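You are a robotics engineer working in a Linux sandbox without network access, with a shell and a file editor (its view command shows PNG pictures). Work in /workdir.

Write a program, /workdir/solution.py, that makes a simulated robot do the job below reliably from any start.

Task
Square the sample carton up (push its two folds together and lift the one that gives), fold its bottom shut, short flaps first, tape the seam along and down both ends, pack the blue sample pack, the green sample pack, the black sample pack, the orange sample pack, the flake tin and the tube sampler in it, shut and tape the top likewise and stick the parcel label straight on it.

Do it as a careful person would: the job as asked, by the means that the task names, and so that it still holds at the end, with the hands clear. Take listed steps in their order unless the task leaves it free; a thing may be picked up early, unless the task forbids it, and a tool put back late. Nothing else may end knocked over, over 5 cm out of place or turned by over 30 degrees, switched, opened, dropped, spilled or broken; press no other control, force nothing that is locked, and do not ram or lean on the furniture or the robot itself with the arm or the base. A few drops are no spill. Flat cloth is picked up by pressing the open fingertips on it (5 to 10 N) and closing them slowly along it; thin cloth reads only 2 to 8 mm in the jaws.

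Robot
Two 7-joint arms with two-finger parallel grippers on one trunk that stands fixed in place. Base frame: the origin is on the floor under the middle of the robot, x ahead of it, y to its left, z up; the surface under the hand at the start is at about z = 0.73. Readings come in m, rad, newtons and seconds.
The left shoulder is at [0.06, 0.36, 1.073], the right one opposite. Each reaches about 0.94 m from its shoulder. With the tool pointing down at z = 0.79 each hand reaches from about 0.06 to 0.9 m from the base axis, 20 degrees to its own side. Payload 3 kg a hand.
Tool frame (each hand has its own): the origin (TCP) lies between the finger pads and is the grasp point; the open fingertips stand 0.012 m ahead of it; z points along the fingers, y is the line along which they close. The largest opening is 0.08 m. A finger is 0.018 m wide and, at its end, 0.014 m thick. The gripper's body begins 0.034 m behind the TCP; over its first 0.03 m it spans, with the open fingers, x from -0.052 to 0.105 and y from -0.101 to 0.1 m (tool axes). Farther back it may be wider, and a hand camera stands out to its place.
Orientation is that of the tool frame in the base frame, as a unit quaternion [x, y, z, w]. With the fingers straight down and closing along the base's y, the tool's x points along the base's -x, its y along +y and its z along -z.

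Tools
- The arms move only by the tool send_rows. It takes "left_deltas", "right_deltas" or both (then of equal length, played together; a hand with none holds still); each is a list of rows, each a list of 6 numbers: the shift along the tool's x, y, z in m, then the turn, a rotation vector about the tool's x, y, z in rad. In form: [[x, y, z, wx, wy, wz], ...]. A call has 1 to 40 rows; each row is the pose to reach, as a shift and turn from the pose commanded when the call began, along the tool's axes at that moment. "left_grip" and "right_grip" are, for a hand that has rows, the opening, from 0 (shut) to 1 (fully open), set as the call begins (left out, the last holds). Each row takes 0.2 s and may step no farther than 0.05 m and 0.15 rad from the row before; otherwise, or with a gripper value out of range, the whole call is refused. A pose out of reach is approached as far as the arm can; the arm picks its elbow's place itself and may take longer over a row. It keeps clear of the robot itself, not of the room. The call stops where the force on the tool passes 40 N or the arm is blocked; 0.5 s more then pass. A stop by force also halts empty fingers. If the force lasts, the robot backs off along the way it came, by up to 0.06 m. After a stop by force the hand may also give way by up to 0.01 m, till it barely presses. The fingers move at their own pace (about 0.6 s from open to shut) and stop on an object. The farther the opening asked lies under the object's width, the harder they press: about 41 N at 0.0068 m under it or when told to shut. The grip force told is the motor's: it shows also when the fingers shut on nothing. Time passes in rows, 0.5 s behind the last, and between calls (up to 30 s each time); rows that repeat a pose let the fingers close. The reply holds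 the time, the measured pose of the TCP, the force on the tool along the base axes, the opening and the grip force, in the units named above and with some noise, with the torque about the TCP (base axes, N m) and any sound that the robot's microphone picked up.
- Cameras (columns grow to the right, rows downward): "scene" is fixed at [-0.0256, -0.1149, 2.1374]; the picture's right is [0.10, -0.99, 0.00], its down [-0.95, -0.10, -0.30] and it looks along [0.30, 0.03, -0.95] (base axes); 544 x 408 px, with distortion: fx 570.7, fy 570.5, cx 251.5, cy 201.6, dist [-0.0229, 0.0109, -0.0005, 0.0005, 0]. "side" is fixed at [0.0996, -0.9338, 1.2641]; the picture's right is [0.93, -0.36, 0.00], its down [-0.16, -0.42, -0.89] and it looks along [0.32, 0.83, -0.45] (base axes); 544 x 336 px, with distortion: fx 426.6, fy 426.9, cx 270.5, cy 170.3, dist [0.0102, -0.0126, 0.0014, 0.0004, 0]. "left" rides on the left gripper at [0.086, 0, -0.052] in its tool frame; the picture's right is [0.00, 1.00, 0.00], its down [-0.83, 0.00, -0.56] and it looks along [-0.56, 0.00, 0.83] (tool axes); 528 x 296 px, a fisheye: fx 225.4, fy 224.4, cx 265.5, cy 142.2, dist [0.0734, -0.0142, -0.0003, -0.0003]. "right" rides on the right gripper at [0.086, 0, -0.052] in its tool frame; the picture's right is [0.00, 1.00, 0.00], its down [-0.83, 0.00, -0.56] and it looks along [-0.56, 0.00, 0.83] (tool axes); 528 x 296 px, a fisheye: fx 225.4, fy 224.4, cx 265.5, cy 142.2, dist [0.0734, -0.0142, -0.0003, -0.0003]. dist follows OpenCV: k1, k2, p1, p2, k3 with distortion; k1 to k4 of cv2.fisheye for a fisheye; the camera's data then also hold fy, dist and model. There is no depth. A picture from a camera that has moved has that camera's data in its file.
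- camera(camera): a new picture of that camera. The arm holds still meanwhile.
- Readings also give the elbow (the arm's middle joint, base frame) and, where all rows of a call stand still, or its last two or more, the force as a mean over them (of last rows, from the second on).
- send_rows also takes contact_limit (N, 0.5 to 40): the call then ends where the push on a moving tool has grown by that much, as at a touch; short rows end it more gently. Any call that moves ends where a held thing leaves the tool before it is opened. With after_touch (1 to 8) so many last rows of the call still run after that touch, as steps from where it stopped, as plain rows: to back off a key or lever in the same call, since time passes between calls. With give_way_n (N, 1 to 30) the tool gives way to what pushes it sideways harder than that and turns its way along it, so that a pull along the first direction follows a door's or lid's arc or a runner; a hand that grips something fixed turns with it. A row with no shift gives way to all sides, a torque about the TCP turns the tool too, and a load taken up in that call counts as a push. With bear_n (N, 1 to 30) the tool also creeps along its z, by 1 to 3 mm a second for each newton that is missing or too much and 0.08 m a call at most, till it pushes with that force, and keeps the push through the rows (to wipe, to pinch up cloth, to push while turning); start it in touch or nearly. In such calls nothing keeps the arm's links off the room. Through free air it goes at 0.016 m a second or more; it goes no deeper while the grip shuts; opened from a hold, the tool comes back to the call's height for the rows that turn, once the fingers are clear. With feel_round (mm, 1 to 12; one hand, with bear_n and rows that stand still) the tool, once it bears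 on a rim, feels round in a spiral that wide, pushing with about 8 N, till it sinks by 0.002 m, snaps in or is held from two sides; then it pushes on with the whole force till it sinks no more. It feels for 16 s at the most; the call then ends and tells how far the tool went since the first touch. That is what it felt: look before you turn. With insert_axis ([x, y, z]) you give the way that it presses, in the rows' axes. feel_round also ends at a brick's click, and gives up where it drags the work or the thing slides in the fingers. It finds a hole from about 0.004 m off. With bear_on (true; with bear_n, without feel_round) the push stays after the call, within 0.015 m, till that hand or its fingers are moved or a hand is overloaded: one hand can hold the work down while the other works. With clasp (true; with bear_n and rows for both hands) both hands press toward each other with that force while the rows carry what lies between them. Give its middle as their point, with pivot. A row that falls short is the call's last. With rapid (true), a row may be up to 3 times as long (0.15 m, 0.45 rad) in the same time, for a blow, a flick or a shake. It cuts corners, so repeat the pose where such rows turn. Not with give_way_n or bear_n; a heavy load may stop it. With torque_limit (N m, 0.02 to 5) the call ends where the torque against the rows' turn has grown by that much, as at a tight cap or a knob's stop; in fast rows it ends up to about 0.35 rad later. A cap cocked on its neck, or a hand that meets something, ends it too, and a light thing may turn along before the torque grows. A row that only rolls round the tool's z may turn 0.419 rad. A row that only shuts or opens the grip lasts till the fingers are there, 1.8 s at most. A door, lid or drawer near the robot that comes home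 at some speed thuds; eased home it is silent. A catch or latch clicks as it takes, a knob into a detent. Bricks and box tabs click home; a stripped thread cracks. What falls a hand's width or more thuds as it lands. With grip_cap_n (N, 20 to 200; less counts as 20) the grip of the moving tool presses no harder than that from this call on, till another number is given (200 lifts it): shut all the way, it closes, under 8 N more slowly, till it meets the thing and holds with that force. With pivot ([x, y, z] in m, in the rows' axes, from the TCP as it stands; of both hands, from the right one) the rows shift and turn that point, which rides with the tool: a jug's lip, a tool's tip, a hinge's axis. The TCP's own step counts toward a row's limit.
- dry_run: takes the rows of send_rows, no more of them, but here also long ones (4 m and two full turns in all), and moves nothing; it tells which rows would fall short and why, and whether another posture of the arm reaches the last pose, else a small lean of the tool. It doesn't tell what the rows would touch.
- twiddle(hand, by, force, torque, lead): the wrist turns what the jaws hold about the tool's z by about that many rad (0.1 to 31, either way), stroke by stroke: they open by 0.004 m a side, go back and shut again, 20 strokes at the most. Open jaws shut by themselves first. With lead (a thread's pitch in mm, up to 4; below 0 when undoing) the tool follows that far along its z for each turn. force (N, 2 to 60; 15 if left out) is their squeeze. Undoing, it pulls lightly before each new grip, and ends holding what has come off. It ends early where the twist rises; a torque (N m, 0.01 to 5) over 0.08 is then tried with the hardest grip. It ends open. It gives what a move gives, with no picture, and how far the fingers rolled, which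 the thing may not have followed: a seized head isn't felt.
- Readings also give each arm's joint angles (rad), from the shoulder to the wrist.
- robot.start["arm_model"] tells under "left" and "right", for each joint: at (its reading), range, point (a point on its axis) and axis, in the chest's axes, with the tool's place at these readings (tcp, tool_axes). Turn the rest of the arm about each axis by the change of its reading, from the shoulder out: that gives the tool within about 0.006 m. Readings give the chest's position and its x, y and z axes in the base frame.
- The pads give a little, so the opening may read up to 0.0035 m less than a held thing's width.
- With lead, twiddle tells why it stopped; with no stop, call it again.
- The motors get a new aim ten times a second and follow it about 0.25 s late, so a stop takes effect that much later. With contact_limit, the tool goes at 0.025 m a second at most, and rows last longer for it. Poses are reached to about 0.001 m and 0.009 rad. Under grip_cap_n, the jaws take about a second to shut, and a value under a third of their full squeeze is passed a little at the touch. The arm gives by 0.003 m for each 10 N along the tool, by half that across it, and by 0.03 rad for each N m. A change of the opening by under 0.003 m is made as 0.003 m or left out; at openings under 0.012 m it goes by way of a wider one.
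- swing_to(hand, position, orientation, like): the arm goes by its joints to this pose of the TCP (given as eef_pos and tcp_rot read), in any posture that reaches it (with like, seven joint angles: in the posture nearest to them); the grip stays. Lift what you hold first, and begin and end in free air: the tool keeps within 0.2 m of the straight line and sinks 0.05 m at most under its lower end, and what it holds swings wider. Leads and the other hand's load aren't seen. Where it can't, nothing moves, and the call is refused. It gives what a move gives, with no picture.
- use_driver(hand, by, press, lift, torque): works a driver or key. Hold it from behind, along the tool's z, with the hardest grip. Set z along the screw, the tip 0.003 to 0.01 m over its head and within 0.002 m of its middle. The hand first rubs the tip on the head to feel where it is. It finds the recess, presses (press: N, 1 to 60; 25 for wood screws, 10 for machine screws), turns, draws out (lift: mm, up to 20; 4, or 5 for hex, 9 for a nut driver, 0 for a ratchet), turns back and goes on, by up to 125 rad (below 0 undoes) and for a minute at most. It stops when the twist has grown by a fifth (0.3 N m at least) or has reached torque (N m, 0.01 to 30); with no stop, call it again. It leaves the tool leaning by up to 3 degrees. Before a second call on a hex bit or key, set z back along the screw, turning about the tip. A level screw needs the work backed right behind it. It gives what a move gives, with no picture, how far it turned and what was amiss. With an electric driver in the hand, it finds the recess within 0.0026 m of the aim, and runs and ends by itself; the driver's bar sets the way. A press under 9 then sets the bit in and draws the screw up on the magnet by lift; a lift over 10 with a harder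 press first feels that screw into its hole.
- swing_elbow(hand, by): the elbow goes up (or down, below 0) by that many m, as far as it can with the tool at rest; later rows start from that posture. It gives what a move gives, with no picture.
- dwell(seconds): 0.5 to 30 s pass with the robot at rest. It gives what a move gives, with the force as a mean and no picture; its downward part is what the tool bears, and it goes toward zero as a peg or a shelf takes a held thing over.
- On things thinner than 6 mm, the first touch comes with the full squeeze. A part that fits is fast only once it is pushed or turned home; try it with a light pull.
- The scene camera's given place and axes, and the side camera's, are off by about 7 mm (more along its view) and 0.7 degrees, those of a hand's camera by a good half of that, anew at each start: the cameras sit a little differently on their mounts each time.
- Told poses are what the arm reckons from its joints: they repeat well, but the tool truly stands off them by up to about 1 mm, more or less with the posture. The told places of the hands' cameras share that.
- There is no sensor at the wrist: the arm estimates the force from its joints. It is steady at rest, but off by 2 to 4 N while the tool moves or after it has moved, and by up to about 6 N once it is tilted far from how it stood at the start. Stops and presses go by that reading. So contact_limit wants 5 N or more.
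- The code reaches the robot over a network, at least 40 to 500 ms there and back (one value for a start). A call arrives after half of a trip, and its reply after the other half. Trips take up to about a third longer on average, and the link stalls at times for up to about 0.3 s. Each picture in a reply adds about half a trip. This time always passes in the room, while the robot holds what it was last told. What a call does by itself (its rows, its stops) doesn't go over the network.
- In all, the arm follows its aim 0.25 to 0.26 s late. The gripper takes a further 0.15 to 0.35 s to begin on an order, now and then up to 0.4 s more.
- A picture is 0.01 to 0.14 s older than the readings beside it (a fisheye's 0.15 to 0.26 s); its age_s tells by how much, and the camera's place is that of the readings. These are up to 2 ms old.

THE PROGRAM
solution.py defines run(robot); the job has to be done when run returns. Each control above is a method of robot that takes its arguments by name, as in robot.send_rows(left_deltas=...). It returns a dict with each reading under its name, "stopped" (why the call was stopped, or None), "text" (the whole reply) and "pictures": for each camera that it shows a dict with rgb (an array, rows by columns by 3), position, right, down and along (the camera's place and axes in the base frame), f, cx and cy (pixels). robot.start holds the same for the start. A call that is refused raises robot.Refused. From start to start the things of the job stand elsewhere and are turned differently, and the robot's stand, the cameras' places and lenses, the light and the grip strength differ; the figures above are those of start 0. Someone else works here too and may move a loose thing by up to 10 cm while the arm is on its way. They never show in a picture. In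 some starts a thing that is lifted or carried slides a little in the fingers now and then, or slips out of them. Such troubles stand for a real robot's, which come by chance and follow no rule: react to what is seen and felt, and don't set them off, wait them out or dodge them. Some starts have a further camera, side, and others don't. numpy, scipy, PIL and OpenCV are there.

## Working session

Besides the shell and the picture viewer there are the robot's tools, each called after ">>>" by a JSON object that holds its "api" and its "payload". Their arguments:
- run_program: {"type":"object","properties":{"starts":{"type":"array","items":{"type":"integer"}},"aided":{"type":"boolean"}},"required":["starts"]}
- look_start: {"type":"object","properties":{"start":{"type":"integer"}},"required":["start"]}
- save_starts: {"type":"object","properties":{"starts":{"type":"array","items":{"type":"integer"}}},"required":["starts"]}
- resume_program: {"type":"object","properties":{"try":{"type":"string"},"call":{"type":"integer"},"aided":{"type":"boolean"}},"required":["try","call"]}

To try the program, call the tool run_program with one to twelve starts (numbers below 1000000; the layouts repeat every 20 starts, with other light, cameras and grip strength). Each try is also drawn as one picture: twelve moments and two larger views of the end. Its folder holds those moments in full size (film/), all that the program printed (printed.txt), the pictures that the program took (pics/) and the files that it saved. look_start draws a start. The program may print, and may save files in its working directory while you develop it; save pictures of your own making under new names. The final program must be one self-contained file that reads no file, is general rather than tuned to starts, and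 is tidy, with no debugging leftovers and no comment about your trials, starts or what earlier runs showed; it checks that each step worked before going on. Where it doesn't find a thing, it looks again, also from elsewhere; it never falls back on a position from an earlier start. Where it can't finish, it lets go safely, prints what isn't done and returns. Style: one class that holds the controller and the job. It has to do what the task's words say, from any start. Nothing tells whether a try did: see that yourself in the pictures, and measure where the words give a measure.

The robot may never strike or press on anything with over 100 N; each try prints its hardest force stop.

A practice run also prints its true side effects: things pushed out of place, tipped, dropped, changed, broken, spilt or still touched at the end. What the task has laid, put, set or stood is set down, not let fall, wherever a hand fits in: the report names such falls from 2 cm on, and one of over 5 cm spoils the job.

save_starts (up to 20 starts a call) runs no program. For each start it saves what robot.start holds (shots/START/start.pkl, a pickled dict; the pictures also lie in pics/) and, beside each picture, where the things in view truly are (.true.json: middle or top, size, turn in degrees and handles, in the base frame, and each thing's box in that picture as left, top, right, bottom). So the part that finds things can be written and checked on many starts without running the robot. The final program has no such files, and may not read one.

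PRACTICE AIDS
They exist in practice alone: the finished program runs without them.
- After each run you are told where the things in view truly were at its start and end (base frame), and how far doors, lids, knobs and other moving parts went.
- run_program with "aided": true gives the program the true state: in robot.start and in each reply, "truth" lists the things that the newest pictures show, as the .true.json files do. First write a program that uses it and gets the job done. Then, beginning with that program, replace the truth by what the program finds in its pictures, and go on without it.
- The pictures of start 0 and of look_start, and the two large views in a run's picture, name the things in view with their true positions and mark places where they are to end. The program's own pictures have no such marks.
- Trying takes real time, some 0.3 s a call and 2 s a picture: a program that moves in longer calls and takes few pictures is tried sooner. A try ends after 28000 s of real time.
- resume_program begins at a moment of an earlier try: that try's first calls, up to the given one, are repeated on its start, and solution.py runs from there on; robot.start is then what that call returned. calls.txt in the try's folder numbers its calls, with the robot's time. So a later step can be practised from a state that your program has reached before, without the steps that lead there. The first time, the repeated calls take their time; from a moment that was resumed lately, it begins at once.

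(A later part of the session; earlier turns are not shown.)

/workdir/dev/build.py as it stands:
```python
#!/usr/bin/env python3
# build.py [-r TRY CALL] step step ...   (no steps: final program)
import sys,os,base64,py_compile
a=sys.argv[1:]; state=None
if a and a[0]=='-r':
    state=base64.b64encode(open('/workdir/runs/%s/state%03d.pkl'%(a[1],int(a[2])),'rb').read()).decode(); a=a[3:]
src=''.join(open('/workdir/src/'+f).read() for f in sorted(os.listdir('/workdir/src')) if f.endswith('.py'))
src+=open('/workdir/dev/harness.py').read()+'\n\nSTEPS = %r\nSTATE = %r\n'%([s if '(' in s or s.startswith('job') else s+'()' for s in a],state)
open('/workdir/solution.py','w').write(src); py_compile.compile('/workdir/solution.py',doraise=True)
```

```bash
cd /workdir && ls && wc -l src/* dev/harness.py dev/build.py && cat src/p0_head.py src/p0b_ways.py
```

```text
__pycache__
dev
pics
runs
shots
solution.py
src
start0
v
  209 src/p0_head.py
  173 src/p0b_ways.py
  208 src/p1_move.py
  175 src/p2_see.py
  115 src/p3_find.py
  199 src/p4_job.py
  126 src/p4b_tape.py
   36 src/p5_station.py
   63 dev/harness.py
    9 dev/build.py
 1313 total
"""Set up, pack, tape and label the sample carton with two arms and their hand cameras."""
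from itertools import pairwise, product

import cv2
import numpy as np
from scipy.spatial.transform import Rotation

X, Y, Z = np.eye(3)
HANDS = ('left', 'right')
OUTWARD = {'left': Y, 'right': -Y}
OTHER = {'left': 'right', 'right': 'left'}

# Sizes of the things of the job, in metres.
TABLE = 0.73
CLEAR = 1.08
LENGTH, WIDTH, WALL, FLAP, CARD = 0.23, 0.16, 0.101, 0.08, 0.0033
BOARD = (0.33, 0.22, 0.011)
FEEDER = 0.075
LABEL = (0.114, 0.076)
PACK = (0.103, 0.056, 0.023)

# The tape gun as it lies, from the middle of its handle (x forward, y toward its roll), and that point's height.
DISC, ROLLER, GRIP = np.array([[0.1305, 0.026, 0], [0.234, -0.033, 0], [0.044, 0, -0.002]])
GUN_LEVEL = 0.759
SEAT = (GRIP, np.diag([-1.0, 1, -1]))

# Heights over the table: the rim of the carton standing on its flaps and on its bottom, and where it is clasped.
HIGH_RIM, LOW_RIM, CLASP = 0.1815, 0.104, 0.12
BITE = 0.014

# Ways to lean on the carton: the turn from the seam, the lean and the camera's side.
FAR_END_HOLDS = [(180, 12, 1), (180, 12, -1), (180, 0, 1), (180, 0, -1), (180, 25, -1)]
NEAR_END_HOLDS = list(product((90, 45), (25,), (1, -1)))
FOLDS = list(product((1, -1), (1, -1), HANDS))
PINCHES = list(product(HANDS[::-1], (0, 25, -25), (1, -1), (180, 0)))

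# Colours as log(red / green), log(blue / green), taken from those of the table top.
CARD_HUE, WHITE_HUE = (0.32, -0.19), (0.16, 0.06)
GOODS = (('blue sample pack', PACK, (-0.2, 0.55)),
         ('green sample pack', PACK, (-0.42, -0.11)),
         ('black sample pack', PACK, None),
         ('orange sample pack', PACK, (0.72, -0.62)),
         ('flake tin', (0.08, 0.056, 0.024), WHITE_HUE),
         ('tube sampler', (0.106, 0.045, 0.033), WHITE_HUE))

# Tool frame: the fingertips' lead over the TCP, the hand camera's place and line of sight.
TIP = 0.012
EYE, SIGHT = np.array([0.086, 0.0, -0.052]), np.array([-0.56, 0.0, 0.828])

# Balls that fill the held gun and the hand (place in the tool frame, radius) and the forearm (back from the wrist, inward, radius).
HAND_BALLS = np.array([[-0.08, 0.026, 0, 0.06], [-0.175, -0.02, 0, 0.04], [0.08, 0, 0, 0.025]]
                      + [[0, y, -0.057, 0.023] for y in np.linspace(-0.08, 0.08, 7)]
                      + [[0, y, -0.085, 0.028] for y in np.linspace(-0.072, 0.072, 5)]
                      + [[-0.033, 0, -0.066, 0.022], [0.092, 0, -0.069, 0.022], [0, 0, -0.14, 0.048], [0, 0, -0.19, 0.05],
                         [0, 0, -0.24, 0.052]])
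ARM_BALLS = np.array([[0, 0, 0.062], [0, 0.075, 0.068], [0.07, 0.085, 0.05], [0.13, 0.06, 0.05], [0.2, 0.02, 0.068],
                      [0.28, 0, 0.068]])
LADEN = np.r_[HAND_BALLS[:, 3], ARM_BALLS[:, 2], 0.07, 0.085]
BARE = np.r_[-1, -1, -1, LADEN[3:]]
BOWS = np.array([0 * Z, Z, -X, X, Y, -Y, Z - X, Z + X, -1.5 * X]) * 0.15
SEEDS = np.array([[0, 0.2, 0, 2.2, twist, 1, roll] for twist in (-1.5, 0, 1.5) for roll in (-2.6, -0.8, 1)])


def vec(*values):
    return np.array(values, float)


def unit(v):
    return v / np.linalg.norm(v, axis=-1, keepdims=True)


def heading(degrees):
    return vec(np.cos(np.radians(degrees)), np.sin(np.radians(degrees)), 0)


def bearing(v):
    return np.degrees(np.arctan2(v[1], v[0]))


def wrap(angle, period=360):
    return (angle + period / 2) % period - period / 2


def spin(axis, degrees):
    return Rotation.from_rotvec(unit(axis) * np.radians(degrees)).as_matrix()


def rotvec(matrix):
    return Rotation.from_matrix(matrix).as_rotvec()


def frame(z, x):
    """Axes with the given z, and x as near to the given one as can be."""
    z = unit(z)
    x = unit(x - z * (x @ z))
    return np.column_stack([x, np.cross(z, x), z])


def lean(toward, degrees, camera):
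    """A tool that points down, its wrist leaning to one side, its camera on the given side."""
    angle = np.radians(degrees)
    return frame(-Z * np.cos(angle) - toward * np.sin(angle), camera)


def at_tips(point, axes):
    return point - axes[:, 2] * TIP, axes


def shifted(pose, shift):
    return pose[0] + shift, pose[1]


def carried(pose, pivot, turn, shift):
    """A pose that is turned about a point and then shifted."""
    return pivot + shift + turn @ (pose[0] - pivot), turn @ pose[1]


def filled(plan, step, turn):
    """A plan with so many poses put in between that no hand steps or turns by more than given."""
    rows = {hand: [] for hand in plan}
    for starts, ends in pairwise(zip(*plan.values())):
        legs = [(end[0] - start[0], rotvec(end[1] @ start[1].T)) for start, end in zip(starts, ends)]
        count = 1 + int(max(max(np.linalg.norm(shift) / step, np.linalg.norm(twist) / turn) for shift, twist in legs))
        for hand, start, (shift, twist) in zip(plan, starts, legs):
            rows[hand] += [carried(start, start[0], Rotation.from_rotvec(twist * part).as_matrix(), shift * part)
                           for part in np.arange(1, count + 1) / count]
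    return rows


def portion(plan, first, last=None):
    return {hand: way[first:last] for hand, way in plan.items()}


def viewpoint(target, azimuth, tilt, distance):
    """A hand whose camera looks at the target from one side; at a tilt of -34 it looks straight down."""
    axes = lean(heading(azimuth), tilt, heading(azimuth))
    return target - axes @ (SIGHT * distance + EYE), axes


def block(middle, axes, size):
    """A box as five rows: its middle, its three axes and its half sizes."""
    return np.array([middle, *axes, np.asarray(size) / 2])


def level_block(x, y, yaw, foot, size):
    along = heading(yaw)
    return block(vec(x, y, foot + size[2] / 2), (along, np.cross(Z, along), Z), size)


def carton_blocks(middle, along, across, up, corner, upper, lower):
    """The walls and flaps of the carton. Flap angles go round from the long side at -across."""
    slant = along * np.cos(np.radians(corner)) + across * np.sin(np.radians(corner))
    square = across * np.cos(np.radians(corner)) - along * np.sin(np.radians(corner))
    sides = ((along, -across, -slant * WIDTH, LENGTH), (slant, -square, along * LENGTH, WIDTH),
             (along, across, slant * WIDTH, LENGTH), (slant, square, -along * LENGTH, WIDTH))
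    blocks = []
    for (run, out, offset, length), *angles in zip(sides, upper, lower):
        centre = middle + offset / 2
        blocks.append(block(centre + out * CARD / 2, (run, out, up), (length + CARD, CARD, WALL)))
        hinge = WALL / 2 - (CARD if length == WIDTH else 0)
        for end, angle in zip((up, -up), np.radians(angles)):
            reach = end * np.cos(angle) - out * np.sin(angle)
            face = out * np.cos(angle) + end * np.sin(angle)
            blocks.append(block(centre + end * hinge + reach * FLAP / 2 + face * CARD / 2,
                                (run, face, reach), (length - CARD, CARD, FLAP)))
    return np.array(blocks)


def lying_carton(x, y, yaw, corner):
    """The carton on its long wall, whose middle is at x, y."""
    along, angle = heading(yaw), np.radians(corner)
    middle = vec(x, y, TABLE + CARD) + (along * np.cos(angle) + Z * np.sin(angle)) * WIDTH / 2
    return carton_blocks(middle, along, Z, np.cross(Z, along), corner, [0] * 4, [0] * 4)


def standing_carton(rim, x, y, yaw, corner, *flaps):
    along = heading(yaw)
    lower = [0 if rim == HIGH_RIM else 90] * 4
    return carton_blocks(vec(x, y, TABLE + rim - WALL / 2), along, np.cross(Z, along), Z, corner, flaps, lower)


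def flat_blocks(foot, size):
    """The shape of a box of this size that lies at x, y with some turn."""
    return lambda x, y, yaw: level_block(x, y, yaw, foot, size)[None]


def gun_blocks(x, y, yaw):
    """The red parts of the tape gun as it lies: its handle, and the disc at x, y on its roll."""
    handle = vec(x, y, 0) - spin(Z, yaw) @ (DISC - (0.007, 0, 0))
    return np.array([level_block(*handle[:2], yaw, GUN_LEVEL - 0.013, (0.1265, 0.0217, 0.026))]
                    + [level_block(x, y, turn, GUN_LEVEL + 0.021, (0.07, 0.0139, 0.002)) for turn in np.arange(8) * 22.5])


def leaflet_blocks(x, y, yaw, depth=0.002):
    """The leaflet, which leans back from its foot at x, y, and so much of the room behind it."""
    up = Z * np.cos(np.radians(27)) + heading(yaw) * np.sin(np.radians(27))
    back = np.cross(heading(yaw + 90), up)
    return block(vec(x, y, TABLE) + up * 0.1485 + back * depth / 2, (heading(yaw + 90), back, up), (0.42, depth, 0.297))[None]


def meets(eye, rays, blocks):
    """Which of the rays from the eye meet any of the blocks."""
    start = np.einsum('bij,bj->bi', blocks[:, 1:4], eye - blocks[:, 0])
    step = np.einsum('bij,nj->nbi', blocks[:, 1:4], rays) + 1e-12
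    one, other = (-blocks[:, 4] - start) / step, (blocks[:, 4] - start) / step
    enter, leave = np.minimum(one, other).max(2), np.maximum(one, other).min(2)
    return ((enter < leave) & (leave > 0)).any(1)


def squaring_plan(lying, pusher, tilt):
    """One hand stands at the fold that stays. The other pushes the fold that gives, and lifts it on its arc.

    Both lean a little at first, to push on the layers of card that make the carton open. Later the steep wall
    slides along the body of the hand that stands, which moves the carton on.
    """
    root, along = vec(*lying[:2], TABLE), heading(lying[2])
    across, stop = np.cross(Z, along), -LENGTH / 2 - 0.013
    steps = [(LENGTH / 2 + WIDTH + 0.0145, height, 0, height, 1) for height in (0.12, 0.025, 0)]
    for angle in (2, 10, 20, 30, 40, 50, 60, 70, 80, 86, 93):
        sine, cosine = np.sin(np.radians(angle)), np.cos(np.radians(angle))
        hinge = stop + max(0.008, 0.052 + (CARD - 0.061 * cosine) / sine)
        press = np.interp(angle, (2, 30, 50, 65, 93), (0.008, 0.002, 0.002, 0.005, 0.003))
        height = WIDTH * (sine - 0.035) - np.interp(angle, (86, 93), (0, 0.032))
        steps.append((hinge + LENGTH + WIDTH * cosine + 0.009 + CARD * sine - press, height, press, 0, np.interp(angle, (20, 45), (1, 0))))
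    return {pusher: [at_tips(root + along * ahead + Z * (height + 0.0055), spin(across, -11 * part) @ lean(across, tilt * part, along))
                     for ahead, height, _, _, part in steps],
            OTHER[pusher]: [at_tips(root + along * (stop + press) + Z * (lift + 0.0025), lean(-along, 5 * part, -along))
                            for _, _, press, lift, part in steps]}


def beside(rim, out, points, aside=0):
    """A hand at one side of the carton: its tips' distance from the middle, their height over the rim, its lean."""
    return [at_tips(rim + out * reach + Z * height, spin(out, aside) @ lean(out, tilt, out)) for reach, height, tilt in points]


def astride(rim, out, points, apart=0):
    """Both hands at facing sides. Where one is behind the other, they lean apart by up to so many degrees."""
    return {hand: beside(rim, out * side, points, -apart * out[0]) for hand, side in zip(HANDS, (1, -1))}


def spreading(half, count):
    """Points that bend a flap outward from within, by so many of the steps that lay it flat."""
    steps = ((-0.025, 0.11), (-0.025, 0.062), (0.01, 0.055), (0.035, 0.04), (0.05, 0.02), (0.055, 0), (0.05, -0.01))
    return [(half + reach, height, 20) for reach, height in steps[:count]]


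def closing(half, outside, tilt):
    """Points that push a flap upright from outside and then fold it flat."""
    points = [(half + min(outside, reach), height, 5) for reach, height in ((1, 0.12), (1, 0.03), (0.06, 0.04), (0.035, 0.053))]
    for angle, radius in ((0, 0.056), (15, 0.06), (30, 0.06), (45, 0.053), (60, 0.045), (75, 0.045), (94, 0.045)):
        sine, cosine = np.sin(np.radians(angle)), np.cos(np.radians(angle))
        points.append((half - radius * sine + 0.013 * cosine, 0.004 + radius * cosine + 0.006 * sine, np.clip(angle, 5, tilt)))
    return points


def long_flap_stages(rim, along, across, holder):
    """One hand, open, comes down on both short flaps while the other still keeps its own down by the hinge.

    That other hand then shuts the long flap at -across, and the holder the one on its own side.
    Each stage is a hand, its way, its opening, the length of its steps and the force with which it then bears.
    """
    helper, closers = OTHER[holder], [beside(rim, across * side, closing(WIDTH / 2, 0.088, 30)) for side in (1, -1)]
    hold = [at_tips(rim + along * ahead + across * 0.03 + Z * height, lean(across, 15, across))
            for ahead, height in ((0.03, 0.11), (0.014, 0.06), (0.012, 0.03), (0.006, -0.003))]
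    return [(helper, beside(rim - across * 0.02, -along, [(0.098, 0.008, 40)]), 0.048, 0.01, 0),
            (holder, beside(rim, along, [(0.095, 0.06, 15), (0.11, 0.12, 0)]) + hold[:2], 0.08, 0.04, 0),
            (holder, hold[2:], 0.08, 0.008, 16),
            (helper, beside(rim, -along, [(0.13, 0.07, 40), (0.19, 0.12, 20)])
             + beside(rim, unit(-along - across), [(0.22, 0.12, 10)]) + closers[1][:2], 0.048, 0.04, 0),
            (helper, closers[1][2:], 0.048, 0.008, 14),
            (holder, [shifted(hold[-1], across * 0.04 + Z * 0.09)] + closers[0][:2], 0.048, 0.03, 0),
            (holder, closers[0][2:], 0.048, 0.008, 0)]


def folding_plan(rim, along, across, holder):
    """The chief poses of both hands from the short top flaps to the long ones."""
    poses = {holder: beside(rim, along, [(0.074, 0, 15)])[0], OTHER[holder]: beside(rim, -along, [(0.074, 0, 15)])[0]}
    plan = {hand: [pose] for hand, pose in poses.items()}
    for hand, way, _, step, _ in long_flap_stages(rim, along, across, holder):
        for poses[hand] in way[-1:] if step < 0.02 else way[-3::2]:
            plan = {each: plan[each] + [pose] for each, pose in poses.items()}
    return plan


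def pressing(point, toward, tilt, camera):
    """A hand that comes down to press on a point, leaning to one side, with its camera on that side (1) or not (-1)."""
    return [at_tips(point + Z * height, lean(toward, tilt, toward * camera)) for height in (0.1, 0.008)]


def gun_grip(place, seat=SEAT):
    """The hand on the tape gun that lies with its disc at x, y and some turn."""
    turn = spin(Z, place[2])
    return vec(*place[:2], GUN_LEVEL) + turn @ (seat[0] - DISC), turn @ seat[1]


def stroke(rim, along, points, seat=SEAT):
    """The right hand with the tape gun: the roller's place along the seam, its height over the rim, the gun's pitch."""
    way = []
    for ahead, height, pitch in points:
        gun = spin(np.cross(Z, along), pitch) @ np.column_stack([along, Z, np.cross(along, Z)])
        way.append((rim + along * ahead + Z * height + gun @ (seat[0] - ROLLER), gun @ seat[1]))
    return way


def rolling(*contacts):
    """Points of a stroke at which the roller presses on the carton. The wrist gives mostly across the gun."""
    points = []
    for ahead, height, normal, pitch, force in contacts:
        out, soft = heading(normal)[:2], heading(80 - pitch)[:2]
        points.append((*vec(ahead, height) + out * (0.0125 - 0.00025 * force) - soft * (soft @ out) * 0.00115 * force, pitch))
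    return points


END = LENGTH / 2 + CARD
FAR_END = [(0.15, 0.1, 85), (0.145, -0.058, 90)] + rolling(
    (END, -0.058, 0, 90, 7), (END, -0.004, 0, 89, 7), (END - 0.001, 0, 30, 87, 7), (END - 0.003, 0.002, 60, 85, 9),
    (END - 0.005, CARD, 90, 82, 11), (0.075, CARD, 90, 72, 12))
SEAM = rolling((0.02, CARD, 90, 55, 11), (-0.09, CARD, 90, 42, 9))
NEAR_END = rolling((0.005 - END, CARD, 90, 40, 8), (0.003 - END, 0.002, 120, 39, 7), (0.001 - END, 0, 150, 38, 6),
                   (-END, -0.004, 180, 38, 6), (-END, -0.06, 180, 40, 7))
CUT = rolling(*((-END, -0.06, 180, pitch, 6) for pitch in (47, 50, 53, 56)))


def far_end_plan(rim, along, turn, tilt, camera):
    return {'left': pressing(rim - along * 0.075, spin(Z, turn) @ along, tilt, camera)[1:] * 3,
            'right': stroke(rim, along, FAR_END[1::3])}


def near_end_plan(rim, along, turn, tilt, camera):
    point = rim + along * 0.07 + np.cross(Z, along) * 0.035
    return {'left': pressing(point, spin(Z, turn) @ along, tilt, camera)[1:] * 3,
            'right': stroke(rim, along, [SEAM[-1], NEAR_END[-1], CUT[1]])}


def clasp_pose(point, out, up, tilt):
    """A hand whose open fingertips stand on the wall that faces out, leaning about their edge toward up."""
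    axes = frame(-out * np.cos(np.radians(tilt)) - up * np.sin(np.radians(tilt)), -up)
    edge = 0.009 * np.sign(tilt)
    return point + up * edge - axes @ vec(-edge, 0, TIP), axes


def turn_over_plan(foot, out, half, depth):
    """Both hands clasp the carton between two walls, the left at out, and roll it over."""
    steps = [(0, CLASP, 0.04), (0, CLASP, 0.008), (0, CLASP, 0)]
    for angle in range(0, 181, 15):
        cosine, sine = np.cos(np.radians(angle)), np.sin(np.radians(angle))
        lowest = max(CLASP * cosine, (CLASP - WALL - FLAP) * cosine) + depth * sine
        steps.append((angle, max(lowest + 0.02, 0.19 * min(angle, 180 - angle, 60) / 60), 0))
    steps += [(180, WALL + FLAP + CARD - CLASP, gap) for gap in (0, 0.04)]
    return {hand: [clasp_pose(foot + Z * height + out * (half + gap) * side, out * side, spin(out, angle) @ Z,
                              35 * np.clip((90 - angle) / 70, -1, 1))
                   for angle, height, gap in steps] for hand, side in zip(HANDS, (1, -1))}


def stand_up_plan(lying, foot, along, hand, slant, camera, flip):
    """A hand pinches the lying carton by its upper bottom flap, tips it upright and sets it down at foot."""
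    run = heading(lying[2])
    axis, corner = np.cross(Z, run), np.radians(lying[3])
    middle = vec(*lying[:2], TABLE + CARD) + (run * np.cos(corner) + Z * np.sin(corner)) * WIDTH / 2
    tip = 2 * middle - vec(*lying[:2], TABLE + CARD / 2) - axis * (WALL / 2 + FLAP)
    pinch = (tip + axis * 0.013, frame(spin(Z, slant) @ axis, run * camera))
    yaw = wrap(bearing(along) - lying[2] + flip)
    way = [shifted(pinch, -axis * 0.035 + Z * 0.1), shifted(pinch, -axis * 0.035), pinch]
    for tipped, height, part in ((0, 0.11, 0), (30, 0.17, 0), (60, 0.19, 0.2), (90, 0.18, 0.5), (90, 0.16, 1), (90, 0.1315, 1)):
        place = middle + (foot - middle) * part
        way.append(carried(pinch, middle, spin(Z, yaw * part) @ spin(run, -tipped), vec(*place[:2], TABLE + height) - middle))
    return {hand: way}


def grasp_axes(camera):
    """A hand over one of the goods, its camera raised so far that it clears the carton's wall later."""
    return lean(-camera, 15, camera)


def packing_way(floor, out, camera, size, level):
    """A hand lowers a thing on the stack at one end of the carton, leaning so that it clears that end."""
    tilt = spin(np.cross(out, Z), 18 if level < 0.04 else 10)
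    place = floor + out * 0.012 + Z * (level + 0.004) + tilt @ (out * size[1] / 2 + Z * (size[2] - BITE))
    pose = at_tips(place, tilt @ grasp_axes(camera))
    return [shifted(pose, -out * 0.015 + Z * (0.22 - level)), shifted(pose, -out * 0.005 + Z * 0.025), pose]
```

```bash
cd /workdir && cat src/p1_move.py src/p2_see.py
```

```text
class Packer:
    """The controller of the two arms, and the job that they do."""

    def __init__(self, robot):
        self.robot = robot
        self.reading = dict(robot.start)
        self.aim = {hand: self.pose(hand) for hand in HANDS}
        chest, axes = np.array(robot.start['chest position']), np.array(robot.start['chest axes'])
        self.arms = {hand: dict(at=np.array(model['at']), range=np.array(model['range']),
                                point=chest + model['point'] @ axes, axis=unit(model['axis'] @ axes),
                                tcp=chest + model['tcp'] @ axes, tool=(model['tool_axes'] @ axes).T)
                     for hand, model in robot.start['arm_model'].items() if hand in HANDS}
        self.mount = {hand: np.zeros(6) for hand in HANDS}
        self.radii = dict.fromkeys(HANDS, BARE)
        self.table_hue = {}
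        self.things = {'table': level_block(0.6, 0, 0, TABLE - 0.1, (2, 3, 0.1))[None]}
        self.places = {}

    # ------------------------------------------------------------------ readings

    def pose(self, hand):
        return vec(*self.reading[hand + '_eef_pos']), Rotation.from_quat(self.reading[hand + '_tcp_rot']).as_matrix()

    def force(self, hand):
        return vec(*self.reading[hand + '_ft_force'])

    def opening(self, hand):
        return self.reading[hand + '_opening']

    def joints(self, hand):
        return vec(*self.reading[hand + '_joint angles'])

    def call(self, control, **arguments):
        reply = getattr(self.robot, control)(**arguments)
        self.reading.update(reply)
        return reply

    # ------------------------------------------------------------------ planning

    def forward(self, hand, postures):
        """For each posture: the tool's place and axes, and a point on each joint's axis with that axis."""
        arm = self.arms[hand]
        turn, shift, points, lines = np.tile(np.eye(3), (len(postures), 1, 1)), np.zeros((len(postures), 3)), [], []
        for point, axis, angle in zip(arm['point'], arm['axis'], (postures - arm['at']).T[..., None, None]):
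            cross = np.cross(np.eye(3), axis)
            points.append(turn @ point + shift)
            lines.append(turn @ axis)
            turn = turn @ (np.eye(3) + np.sin(angle) * cross + (1 - np.cos(angle)) * (cross @ cross))
            shift = points[-1] - turn @ point
        return turn @ arm['tcp'] + shift, turn @ arm['tool'], np.stack(points, 1), np.stack(lines, 1)

    def solve(self, hand, places, axes, postures, rounds):
        """Postures near the given ones that reach the poses with the elbow up, and their room to the joints' ends."""
        low, high = self.arms[hand]['range'].T
        for remaining in range(rounds, 0, -1):
            at, turned, points, lines = self.forward(hand, postures)
            miss = np.c_[places - at, 0.15 * np.cross(turned, axes, axis=1).sum(2)]
            slopes = np.concatenate([np.cross(lines, at[:, None] - points), 0.3 * lines], 2)
            ease = -0.3 * ((2 * postures - low - high) / (high - low)) ** 7
            ease[:, :3] += np.cross(lines[:, :3], points[:, 3:4] - points[:, :3])[..., 2]
            ease *= remaining > 3
            rest = miss[..., None] - slopes.transpose(0, 2, 1) @ ease[..., None]
            change = ease + (slopes @ np.linalg.solve(slopes.transpose(0, 2, 1) @ slopes + 1e-4 * np.eye(6), rest))[..., 0]
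            change *= np.minimum(1, 0.4 / (np.abs(change).max(1, keepdims=True) + 1e-9))
            postures = np.clip(postures + change, low, high)
        reached = (np.linalg.norm(miss, axis=1) < 0.002) & ((turned * axes).sum((1, 2)) > 2.9)
        return postures, np.where(reached, np.minimum(postures - low, high - postures).min(1), -1)

    def balls(self, hand, postures):
        """Middles of the balls that fill the hand and the arm; the last is the elbow."""
        at, turned, points, lines = self.forward(hand, postures)
        forearm = lines[:, 4] * np.sign(((points[:, 4] - points[:, 3]) * lines[:, 4]).sum(1, keepdims=True))
        links = [points[:, 5] - forearm * back - lines[:, 5] * inward * OUTWARD[hand][1] for back, inward, _ in ARM_BALLS]
        links += [points[:, 2] * 0.6 + points[:, 1] * 0.4, points[:, 3]]
        return np.concatenate([at[:, None] + HAND_BALLS[:, :3] @ turned.transpose(0, 2, 1), np.stack(links, 1)], 1)

    def clearance(self, points):
        """How far each point is from the nearest of the things that stand around."""
        blocks = np.concatenate(list(self.things.values()))
        beyond = np.abs(np.einsum('bij,...bj->...bi', blocks[:, 1:4], points[..., None, :] - blocks[:, 0])) - blocks[:, 4]
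        return np.linalg.norm(np.maximum(beyond, 0), axis=-1).min(-1)

    def rate(self, hand, ways, seeds=SEEDS):
        """For each way of a hand: how much room it leaves, the posture to begin in, and the track of the balls."""
        postures, room, firsts, tracks = np.tile(seeds, (len(ways), 1)), np.inf, None, []
        for poses in zip(*ways):
            places, axes = (np.repeat(part, len(seeds), 0) for part in zip(*poses))
            postures, slack = self.solve(hand, places, axes, postures, 12 if tracks else 30)
            firsts = postures if firsts is None else firsts
            tracks.append(self.balls(hand, postures))
            gap = (self.clearance(tracks[-1]) - self.radii[hand]).min(1)
            room = np.minimum.reduce([room + 0 * gap, np.where(slack < 0.02, -2, slack / 0.3), gap / 0.03 + 0.3,
                                      (tracks[-1][:, -1, 2] - 1.05) / 0.1])
        effort = np.abs(firsts - self.joints(hand)).sum(1)
        best = (np.minimum(room, 1) - 0.01 * effort).reshape(len(ways), -1).argmax(1) + np.arange(len(ways)) * len(seeds)
        return np.minimum(room[best], 1), firsts[best], np.array(tracks)[:, best]

    def rate_plans(self, plans, from_here=False, alone=False):
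        """The room that each plan, a way for one hand or both, leaves to joints' ends, things and the other arm."""
        rooms, postures = [], {}
        tracks = {hand: self.balls(hand, self.joints(hand)[None])[None] for hand in HANDS}
        for hand in plans[0]:
            seeds = self.joints(hand)[None] if from_here else SEEDS
            room, postures[hand], tracks[hand] = self.rate(hand, [plan[hand] for plan in plans], seeds)
            rooms.append(room)
        if not alone or len(postures) == 2:
            for left, right in zip(*np.broadcast_arrays(tracks['left'], tracks['right'])):
                gaps = np.linalg.norm(left[:, :, None] - right[:, None], axis=3) - self.radii['right'] - self.radii['left'][:, None]
                rooms.append(gaps.min((1, 2)) / 0.03 + 0.5)
        return np.min(rooms, 0), postures

    def choose(self, build, variants, alone=True, enough=0.8):
        """The variant whose plan leaves most room; of those that leave enough, one of the first."""
        variants = list(variants)
        plans, room = [build(*variant) for variant in variants], np.full(len(variants), -2.0)
        for batch in np.array_split(np.arange(len(plans)), 1 + len(plans) // 32):
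            for hands in {frozenset(plans[index]) for index in batch}:
                alike = [index for index in batch if set(plans[index]) == hands]
                room[alike] = self.rate_plans([plans[index] for index in alike], alone=alone)[0]
            if room.max() >= enough:
                break
        best = (np.minimum(room, enough) - 0.1 * np.linspace(0, 1, len(room))).argmax()
        self.note('choose', variants[best], room[best], room.max())
        if room[best] < -0.5:
            raise RuntimeError('it is out of reach')
        return variants[best]

    # ------------------------------------------------------------------ moving

    def move(self, plan, grip=None, step=0.045, turn=0.14, rest=0, **options):
        """Take one hand or both through their poses. Tells whether a touch ended it."""
        rows = filled({hand: [self.aim[hand], *way] + [way[-1]] * rest for hand, way in plan.items()}, step, turn)
        grips = grip if isinstance(grip, dict) else dict.fromkeys(plan, grip)
        options.update({hand + '_grip': float(width / 0.08) for hand, width in grips.items() if width is not None})
        for first in range(0, len(rows[next(iter(plan))]), 40):
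            for hand, way in portion(rows, first, first + 40).items():
                place, axes = self.aim[hand]
                options[hand + '_deltas'] = [np.r_[(p - place) @ axes, rotvec(axes.T @ a)].tolist() for p, a in way]
            reply = self.call('send_rows', **options)
            short = 'out of reach' in reply['text']
            for hand, way in portion(rows, first, first + 40).items():
                self.aim[hand] = self.pose(hand) if short or reply['stopped'] or 'bear_n' in options else way[-1]
            if 'as much as was asked' in (reply['stopped'] or ''):
                return True
            if short or reply['stopped']:
                raise RuntimeError(reply['stopped'] or 'a pose was out of reach')
        return False

    def shift(self, hand, by, **options):
        return self.move({hand: [shifted(self.aim[hand], by)]}, **options)

    def squeeze(self, hand, width):
        self.move({hand: [self.aim[hand]]}, grip=width, rest=5)
        return self.opening(hand)

    def bear(self, hand, force, within=0.022):
        """Press down with this force, on what must lie so near, and go on doing so."""
        start, axes = self.aim[hand]
        self.move({hand: [(start, axes)]}, rest=11, bear_n=force, bear_on=True, insert_axis=(-axes[2]).tolist())
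        if np.linalg.norm(self.aim[hand][0] - start) > within:
            raise RuntimeError('the carton was not under the hand')

    def swing(self, hand, pose, posture):
        self.call('swing_to', hand=hand, position=pose[0].tolist(), like=posture.tolist(),
                  orientation=Rotation.from_matrix(pose[1]).as_quat().tolist())
        self.aim[hand] = self.pose(hand)

    def glide(self, plan, grip=None):
        """Go to where a plan begins, straight or in a bow, if all of it can be done from there."""
        straight = filled({hand: [self.aim[hand], way[0]] for hand, way in plan.items()}, 0.04, 0.13)
        routes = [{hand: [shifted(pose, bow * np.sin(np.pi * (index + 1) / len(way))) for index, pose in enumerate(way)]
                   for hand, way in straight.items()} for bow in BOWS]
        rest = filled(plan, 0.2, 0.5)
        rooms = self.rate_plans([{hand: route[hand][::-2][::-1] + rest[hand] for hand in plan} for route in routes], True)[0]
        good = rooms >= min(0.4, self.rate_plans([plan], alone=True)[0][0] - 0.1)
        if good.any():
            self.move(routes[good.argmax()], grip)
        return good.any()

    def rise(self, hand):
        place, axes = self.aim[hand]
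        if place[2] < CLEAR - 0.02:
            self.glide({hand: [(vec(*place[:2], CLEAR), axes)]})

    def park(self, hand):
        home = {hand: [(vec(0.42, 0, 1.1) + OUTWARD[hand] * 0.5, frame(-Z, -X))]}
        if np.linalg.norm(self.aim[hand][0] - home[hand][0][0]) > 0.02:
            self.rise(hand)
            if not self.glide(home):
                self.swing(hand, home[hand][0], self.rate_plans([home])[1][hand][0])

    def approach(self, plan, grip=None, holding=()):
        """Bring the hands through free air to where a plan begins. Hands that are holding stay."""
        if not self.glide(plan, grip):
            idle = [hand for hand in HANDS if hand not in plan and hand not in holding]
            for hand in idle + list(plan)[1:]:
                self.park(hand)
            if not (idle and self.glide(plan, grip)):
                for hand, way in plan.items():
                    high = vec(*way[0][0][:2], max(way[0][0][2], CLEAR))
                    plans = [{hand: [(high + aside, way[0][1]), *way]} for aside in (OUTWARD[hand] * 0.1, *BOWS / 2)]
                    rooms, postures = self.rate_plans(plans)
                    pick = np.minimum(rooms, 0.3).argmax()
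                    self.rise(hand)
                    self.swing(hand, plans[pick][hand][0], postures[hand][pick])
                self.move(portion(plan, 0, 1), grip)
        self.aim.update({hand: self.pose(hand) for hand in plan})

    # ------------------------------------------------------------------ seeing

    def read_picture(self, name, picture):
        """A picture with its colours told from the table top's, and a mask of what is free to see."""
        rgb = cv2.GaussianBlur(picture['rgb'].astype(np.float32), (0, 0), 0.6)
        log = np.log(rgb + 8)
        hue = np.dstack([log[..., 0] - log[..., 1], log[..., 2] - log[..., 1]])
        rows, columns = np.indices(hue.shape[:2])
        free = np.ones(hue.shape[:2], bool)
        if name in HANDS:
            aside, below = np.abs(columns - picture['cx']), rows - picture['cy']
            fingers = (below > 0.26 * picture['f']) & (aside > (self.opening(name) - 0.01) * 4.8 * picture['f'])
            free = ~fingers & (np.hypot(aside, below) < 1.12 * picture['f'])
        green = free & (np.abs(hue - (-0.16, -0.11)) < (0.11, 0.13)).all(2) & (rgb[..., 1] > 45)
        if green.mean() > 0.06 or name not in self.table_hue:
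            self.table_hue[name] = np.median(hue[green], 0) if green.any() else vec(-0.16, -0.11)
        level = np.median(rgb[..., 1][green]) if green.any() else 110
        return dict(picture, name=name, free=free, hue=(hue - self.table_hue[name]).astype(np.float32),
                    light=log[..., 1] - np.float32(np.log(level + 8)))

    def camera_pose(self, view, mount=None):
        """A camera's place and axes, put right by what is known of how it sits on its mount."""
        mount = self.mount.get(view['name'], np.zeros(6)) if mount is None else mount
        axes = np.column_stack([view['right'], view['down'], view['along']])
        return view['position'] + axes @ mount[:3], axes @ Rotation.from_rotvec(mount[3:]).as_matrix()

    def project(self, view, points, mount=None):
        eye, axes = self.camera_pose(view, mount)
        x, y, z = np.moveaxis((points - eye) @ axes, -1, 0)
        k = view['dist']
        if view.get('model') == 'fisheye':
            radius = np.hypot(x, y) + 1e-12
            angle = np.minimum(np.arctan2(radius, z), 1.5)
            scale = angle * np.polyval([*k[3::-1], 1], angle ** 2) / radius
        else:
            z = np.maximum(z, 0.01)
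            scale = np.polyval([k[1], k[0], 1], (x * x + y * y) / z ** 2) / z
        return np.stack([view['cx'] + view['f'] * x * scale, view['cy'] + view['fy'] * y * scale], -1)

    @staticmethod
    def sample(image, pixels):
        flat = pixels.reshape(-1, pixels.shape[-2], 2).astype(np.float32)
        values = cv2.remap(image.astype(np.float32), flat, None, cv2.INTER_LINEAR)
        return values.reshape(pixels.shape[:-1] + image.shape[2:])

    def values_at(self, views, measure, points):
        """A measure of the pictures at points in the room, and whether any picture shows them."""
        total = seen = 0
        for view in views:
            pixels = self.project(view, points)
            free = self.sample(view['free'], pixels) > 0.99
            total, seen = total + free * self.sample(measure(view), pixels), seen + free
        return total / np.maximum(seen, 1), seen > 0

    @staticmethod
    def hued(view, hue, spread):
        return np.exp(-((view['hue'] - np.float32(hue)) ** 2).sum(2) / (2 * spread ** 2))

    def brown(self, view):
        """1 on card, wood and all that is redder, 0 on the table top."""
        return np.clip(view['hue'] @ vec(*CARD_HUE) / (vec(*CARD_HUE) ** 2).sum(), 0, 1.2)

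    def search(self, views, measure, height, size, around, reach, yaws, step=0.003, rim=0.012):
        """The place and turn at which a level rectangle holds most of a measure, and its rim least."""
        span = np.arange(0, reach + np.hypot(*size[:2]) / 2 + rim, step)
        span = np.r_[-span[:0:-1], span]
        grid = np.stack(np.broadcast_arrays(around[0] + span, around[1] + span[:, None], height), -1)
        values, seen = self.values_at(views, measure, grid)
        layers = np.dstack([values * seen, seen]).astype(np.float32)
        inner = tuple(2 * int(s / step / 2) + 1 for s in size[:2])
        outer = tuple(n + 2 * int(round(rim / step)) for n in inner)
        middle, best = len(span) // 2, (-np.inf, None)
        for yaw in yaws:
            turned = cv2.warpAffine(layers, cv2.getRotationMatrix2D((middle, middle), yaw, 1), layers.shape[:2])
            inside = cv2.boxFilter(turned, -1, inner, normalize=False)
            border = cv2.boxFilter(turned, -1, outer, normalize=False) - inside
            score = inside[..., 0] / np.prod(inner) - border[..., 0] / np.maximum(border[..., 1], 1)
            score[np.hypot(span, span[:, None]) > reach] = -np.inf
            row, column = np.unravel_index(score.argmax(), score.shape)
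            if score[row, column] > best[0]:
                place = around[:2] + (heading(yaw) * span[column] + heading(yaw + 90) * span[row])[:2]
                best = (score[row, column], vec(*place, yaw))
        return best

    def outline_points(self, view, blocks, mount, spacing):
        """Points on the blocks' outline in a view: block, place in it, pixel, and the way out there."""
        owners, places, runs = [], [], []
        for owner, halves in enumerate(blocks[:, 4]):
            for axis in np.flatnonzero(halves > spacing / 2):
                count = int(2 * halves[axis] / spacing)
                edge = [(t, a, b) for t in (2 * np.arange(count) + 1) / count - 1 for a in (-1, 1) for b in (-1, 1)]
                places.append(np.roll(edge, axis, 1))
                owners += [owner] * len(edge)
                runs += [blocks[owner, 1 + axis]] * len(edge)
        owners, places, runs = np.array(owners), np.vstack(places), np.array(runs)
        points = self.block_points(blocks, owners, places)
        eye = self.camera_pose(view, mount)[0]
        aside = np.cross(unit(points - eye), runs)
        slanted = np.linalg.norm(aside, axis=1) > 0.3
        aside = unit(aside + 1e-9)
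        one, other = (meets(eye, points + aside * gap - eye, blocks) for gap in (0.0002, -0.0002))
        aside *= np.where(one, -1, 1)[:, None]
        keep = slanted & (one != other) & ~meets(eye, points + aside * 0.007 - eye, blocks)
        pixels, ahead, beside = (self.project(view, (points + shift)[keep], mount)
                                 for shift in (0, runs * 0.001, aside * 0.001))
        out = unit(ahead - pixels + 1e-12) @ [[0, 1], [-1, 0]]
        out *= np.sign(((beside - pixels) * out).sum(1, keepdims=True))
        return owners[keep], places[keep], pixels, out

    @staticmethod
    def block_points(blocks, owners, places):
        return blocks[owners, 0] + np.einsum('ni,nij->nj', places * blocks[owners, 4], blocks[owners, 1:4])

    def edge_offsets(self, view, image, pixels, out, reach):
        """How far out from each pixel the image steps down, how high the step is, and if it can be seen."""
        offsets = np.arange(-reach - 2, reach + 2.01, 0.5)
        lines = pixels[:, None] + offsets[:, None] * out[:, None]
        sideways = (out @ [[0, 1], [-1, 0]])[:, None]
        profile, bright = (np.mean([self.sample(layer, lines + sideways * s) for s in (-1.2, 0, 1.2)], 0)
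                           for layer in (image, np.exp(view['light'])))
        free = self.sample(view['free'], lines).min(1) > 0.99
        steps, sharp = (sum(line[:, 4 - k:-4 - k] - line[:, 4 + k:len(offsets) - 4 + k] for k in (1, 2, 3, 4)) / 4
                        for line in (profile, profile * bright))
        offsets = offsets[4:-4]
        peak = (steps * np.exp(-(offsets / reach) ** 2 / 2)).argmax(1)
        near = np.abs(offsets - offsets[peak, None]) < 1.6
        # Hue alone puts an edge too far toward its darker side; weighted by brightness it does not.
        weights = near * (np.maximum(sharp - 0.6 * (sharp * near).max(1, keepdims=True), 0) + 1e-6)
        return weights @ offsets / weights.sum(1), (steps * near).max(1), free

    def fit(self, views, measure, shape, start, spread, reaches=(8, 5, 3, 2), spacing=0.008, calibrate=False):
        """Fit the outline of shape(*values) to the edges of a measure of the pictures.

        Gives the values, and the share of the outline in view that lies on such an edge.
        With calibrate, the cameras' seats on their mounts are fitted too.
        """
        names = sorted({view['name'] for view in views})
        count = len(start)
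        prior = np.concatenate([start] + [np.zeros(6) if calibrate else self.mount[name] for name in names])
        spread = np.r_[spread, [0.003, 0.003, 0.007, 0.006, 0.006, 0.006] * len(names) * calibrate]
        values, images, share = prior.copy(), [measure(view) for view in views], 0

        def mount(view, trial):
            return trial[count:].reshape(-1, 6)[names.index(view['name'])]

        for reach in reaches:
            blocks, found, shown = shape(*values[:count]), [], 0
            for view, image in zip(views, images):
                owners, places, pixels, out = self.outline_points(view, blocks, mount(view, values), spacing)
                if len(owners):
                    offsets, heights, free = self.edge_offsets(view, image, pixels, out, reach)
                    good = free & (heights > 0.2)
                    shown += free.sum()
                    found.append((view, owners[good], places[good], (pixels + offsets[:, None] * out)[good], out[good]))
            if sum(len(entry[1]) for entry in found) < 6:
                return values[:count], 0

            def misses(trial):
                blocks = shape(*trial[:count])
                return np.concatenate([((self.project(view, self.block_points(blocks, owners, places), mount(view, trial))
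                                         - edge) * out).sum(1) for view, owners, places, edge, out in found])

            miss = misses(values)
            nudges = np.eye(len(spread), len(values)) * spread[:, None] * 0.01
            slopes = np.column_stack([misses(values + nudge) - miss for nudge in nudges]) * 100
            away, change = (values - prior)[:len(spread)] / spread, np.zeros(len(spread))
            for width in np.geomspace(reach, max(reach / 5, 0.5), 6):
                weighted = slopes.T / (1 + ((miss + slopes @ change) / width) ** 2) ** 2
                change = -np.linalg.solve(weighted @ slopes + np.eye(len(spread)), weighted @ miss + away)
            values[:len(spread)] += change * spread
            share = (np.abs(miss + slopes @ change) < 1.2).sum() / max(shown, 1)
        if calibrate:
            self.mount.update(zip(names, values[count:].reshape(-1, 6)))
        return values[:count], share
```

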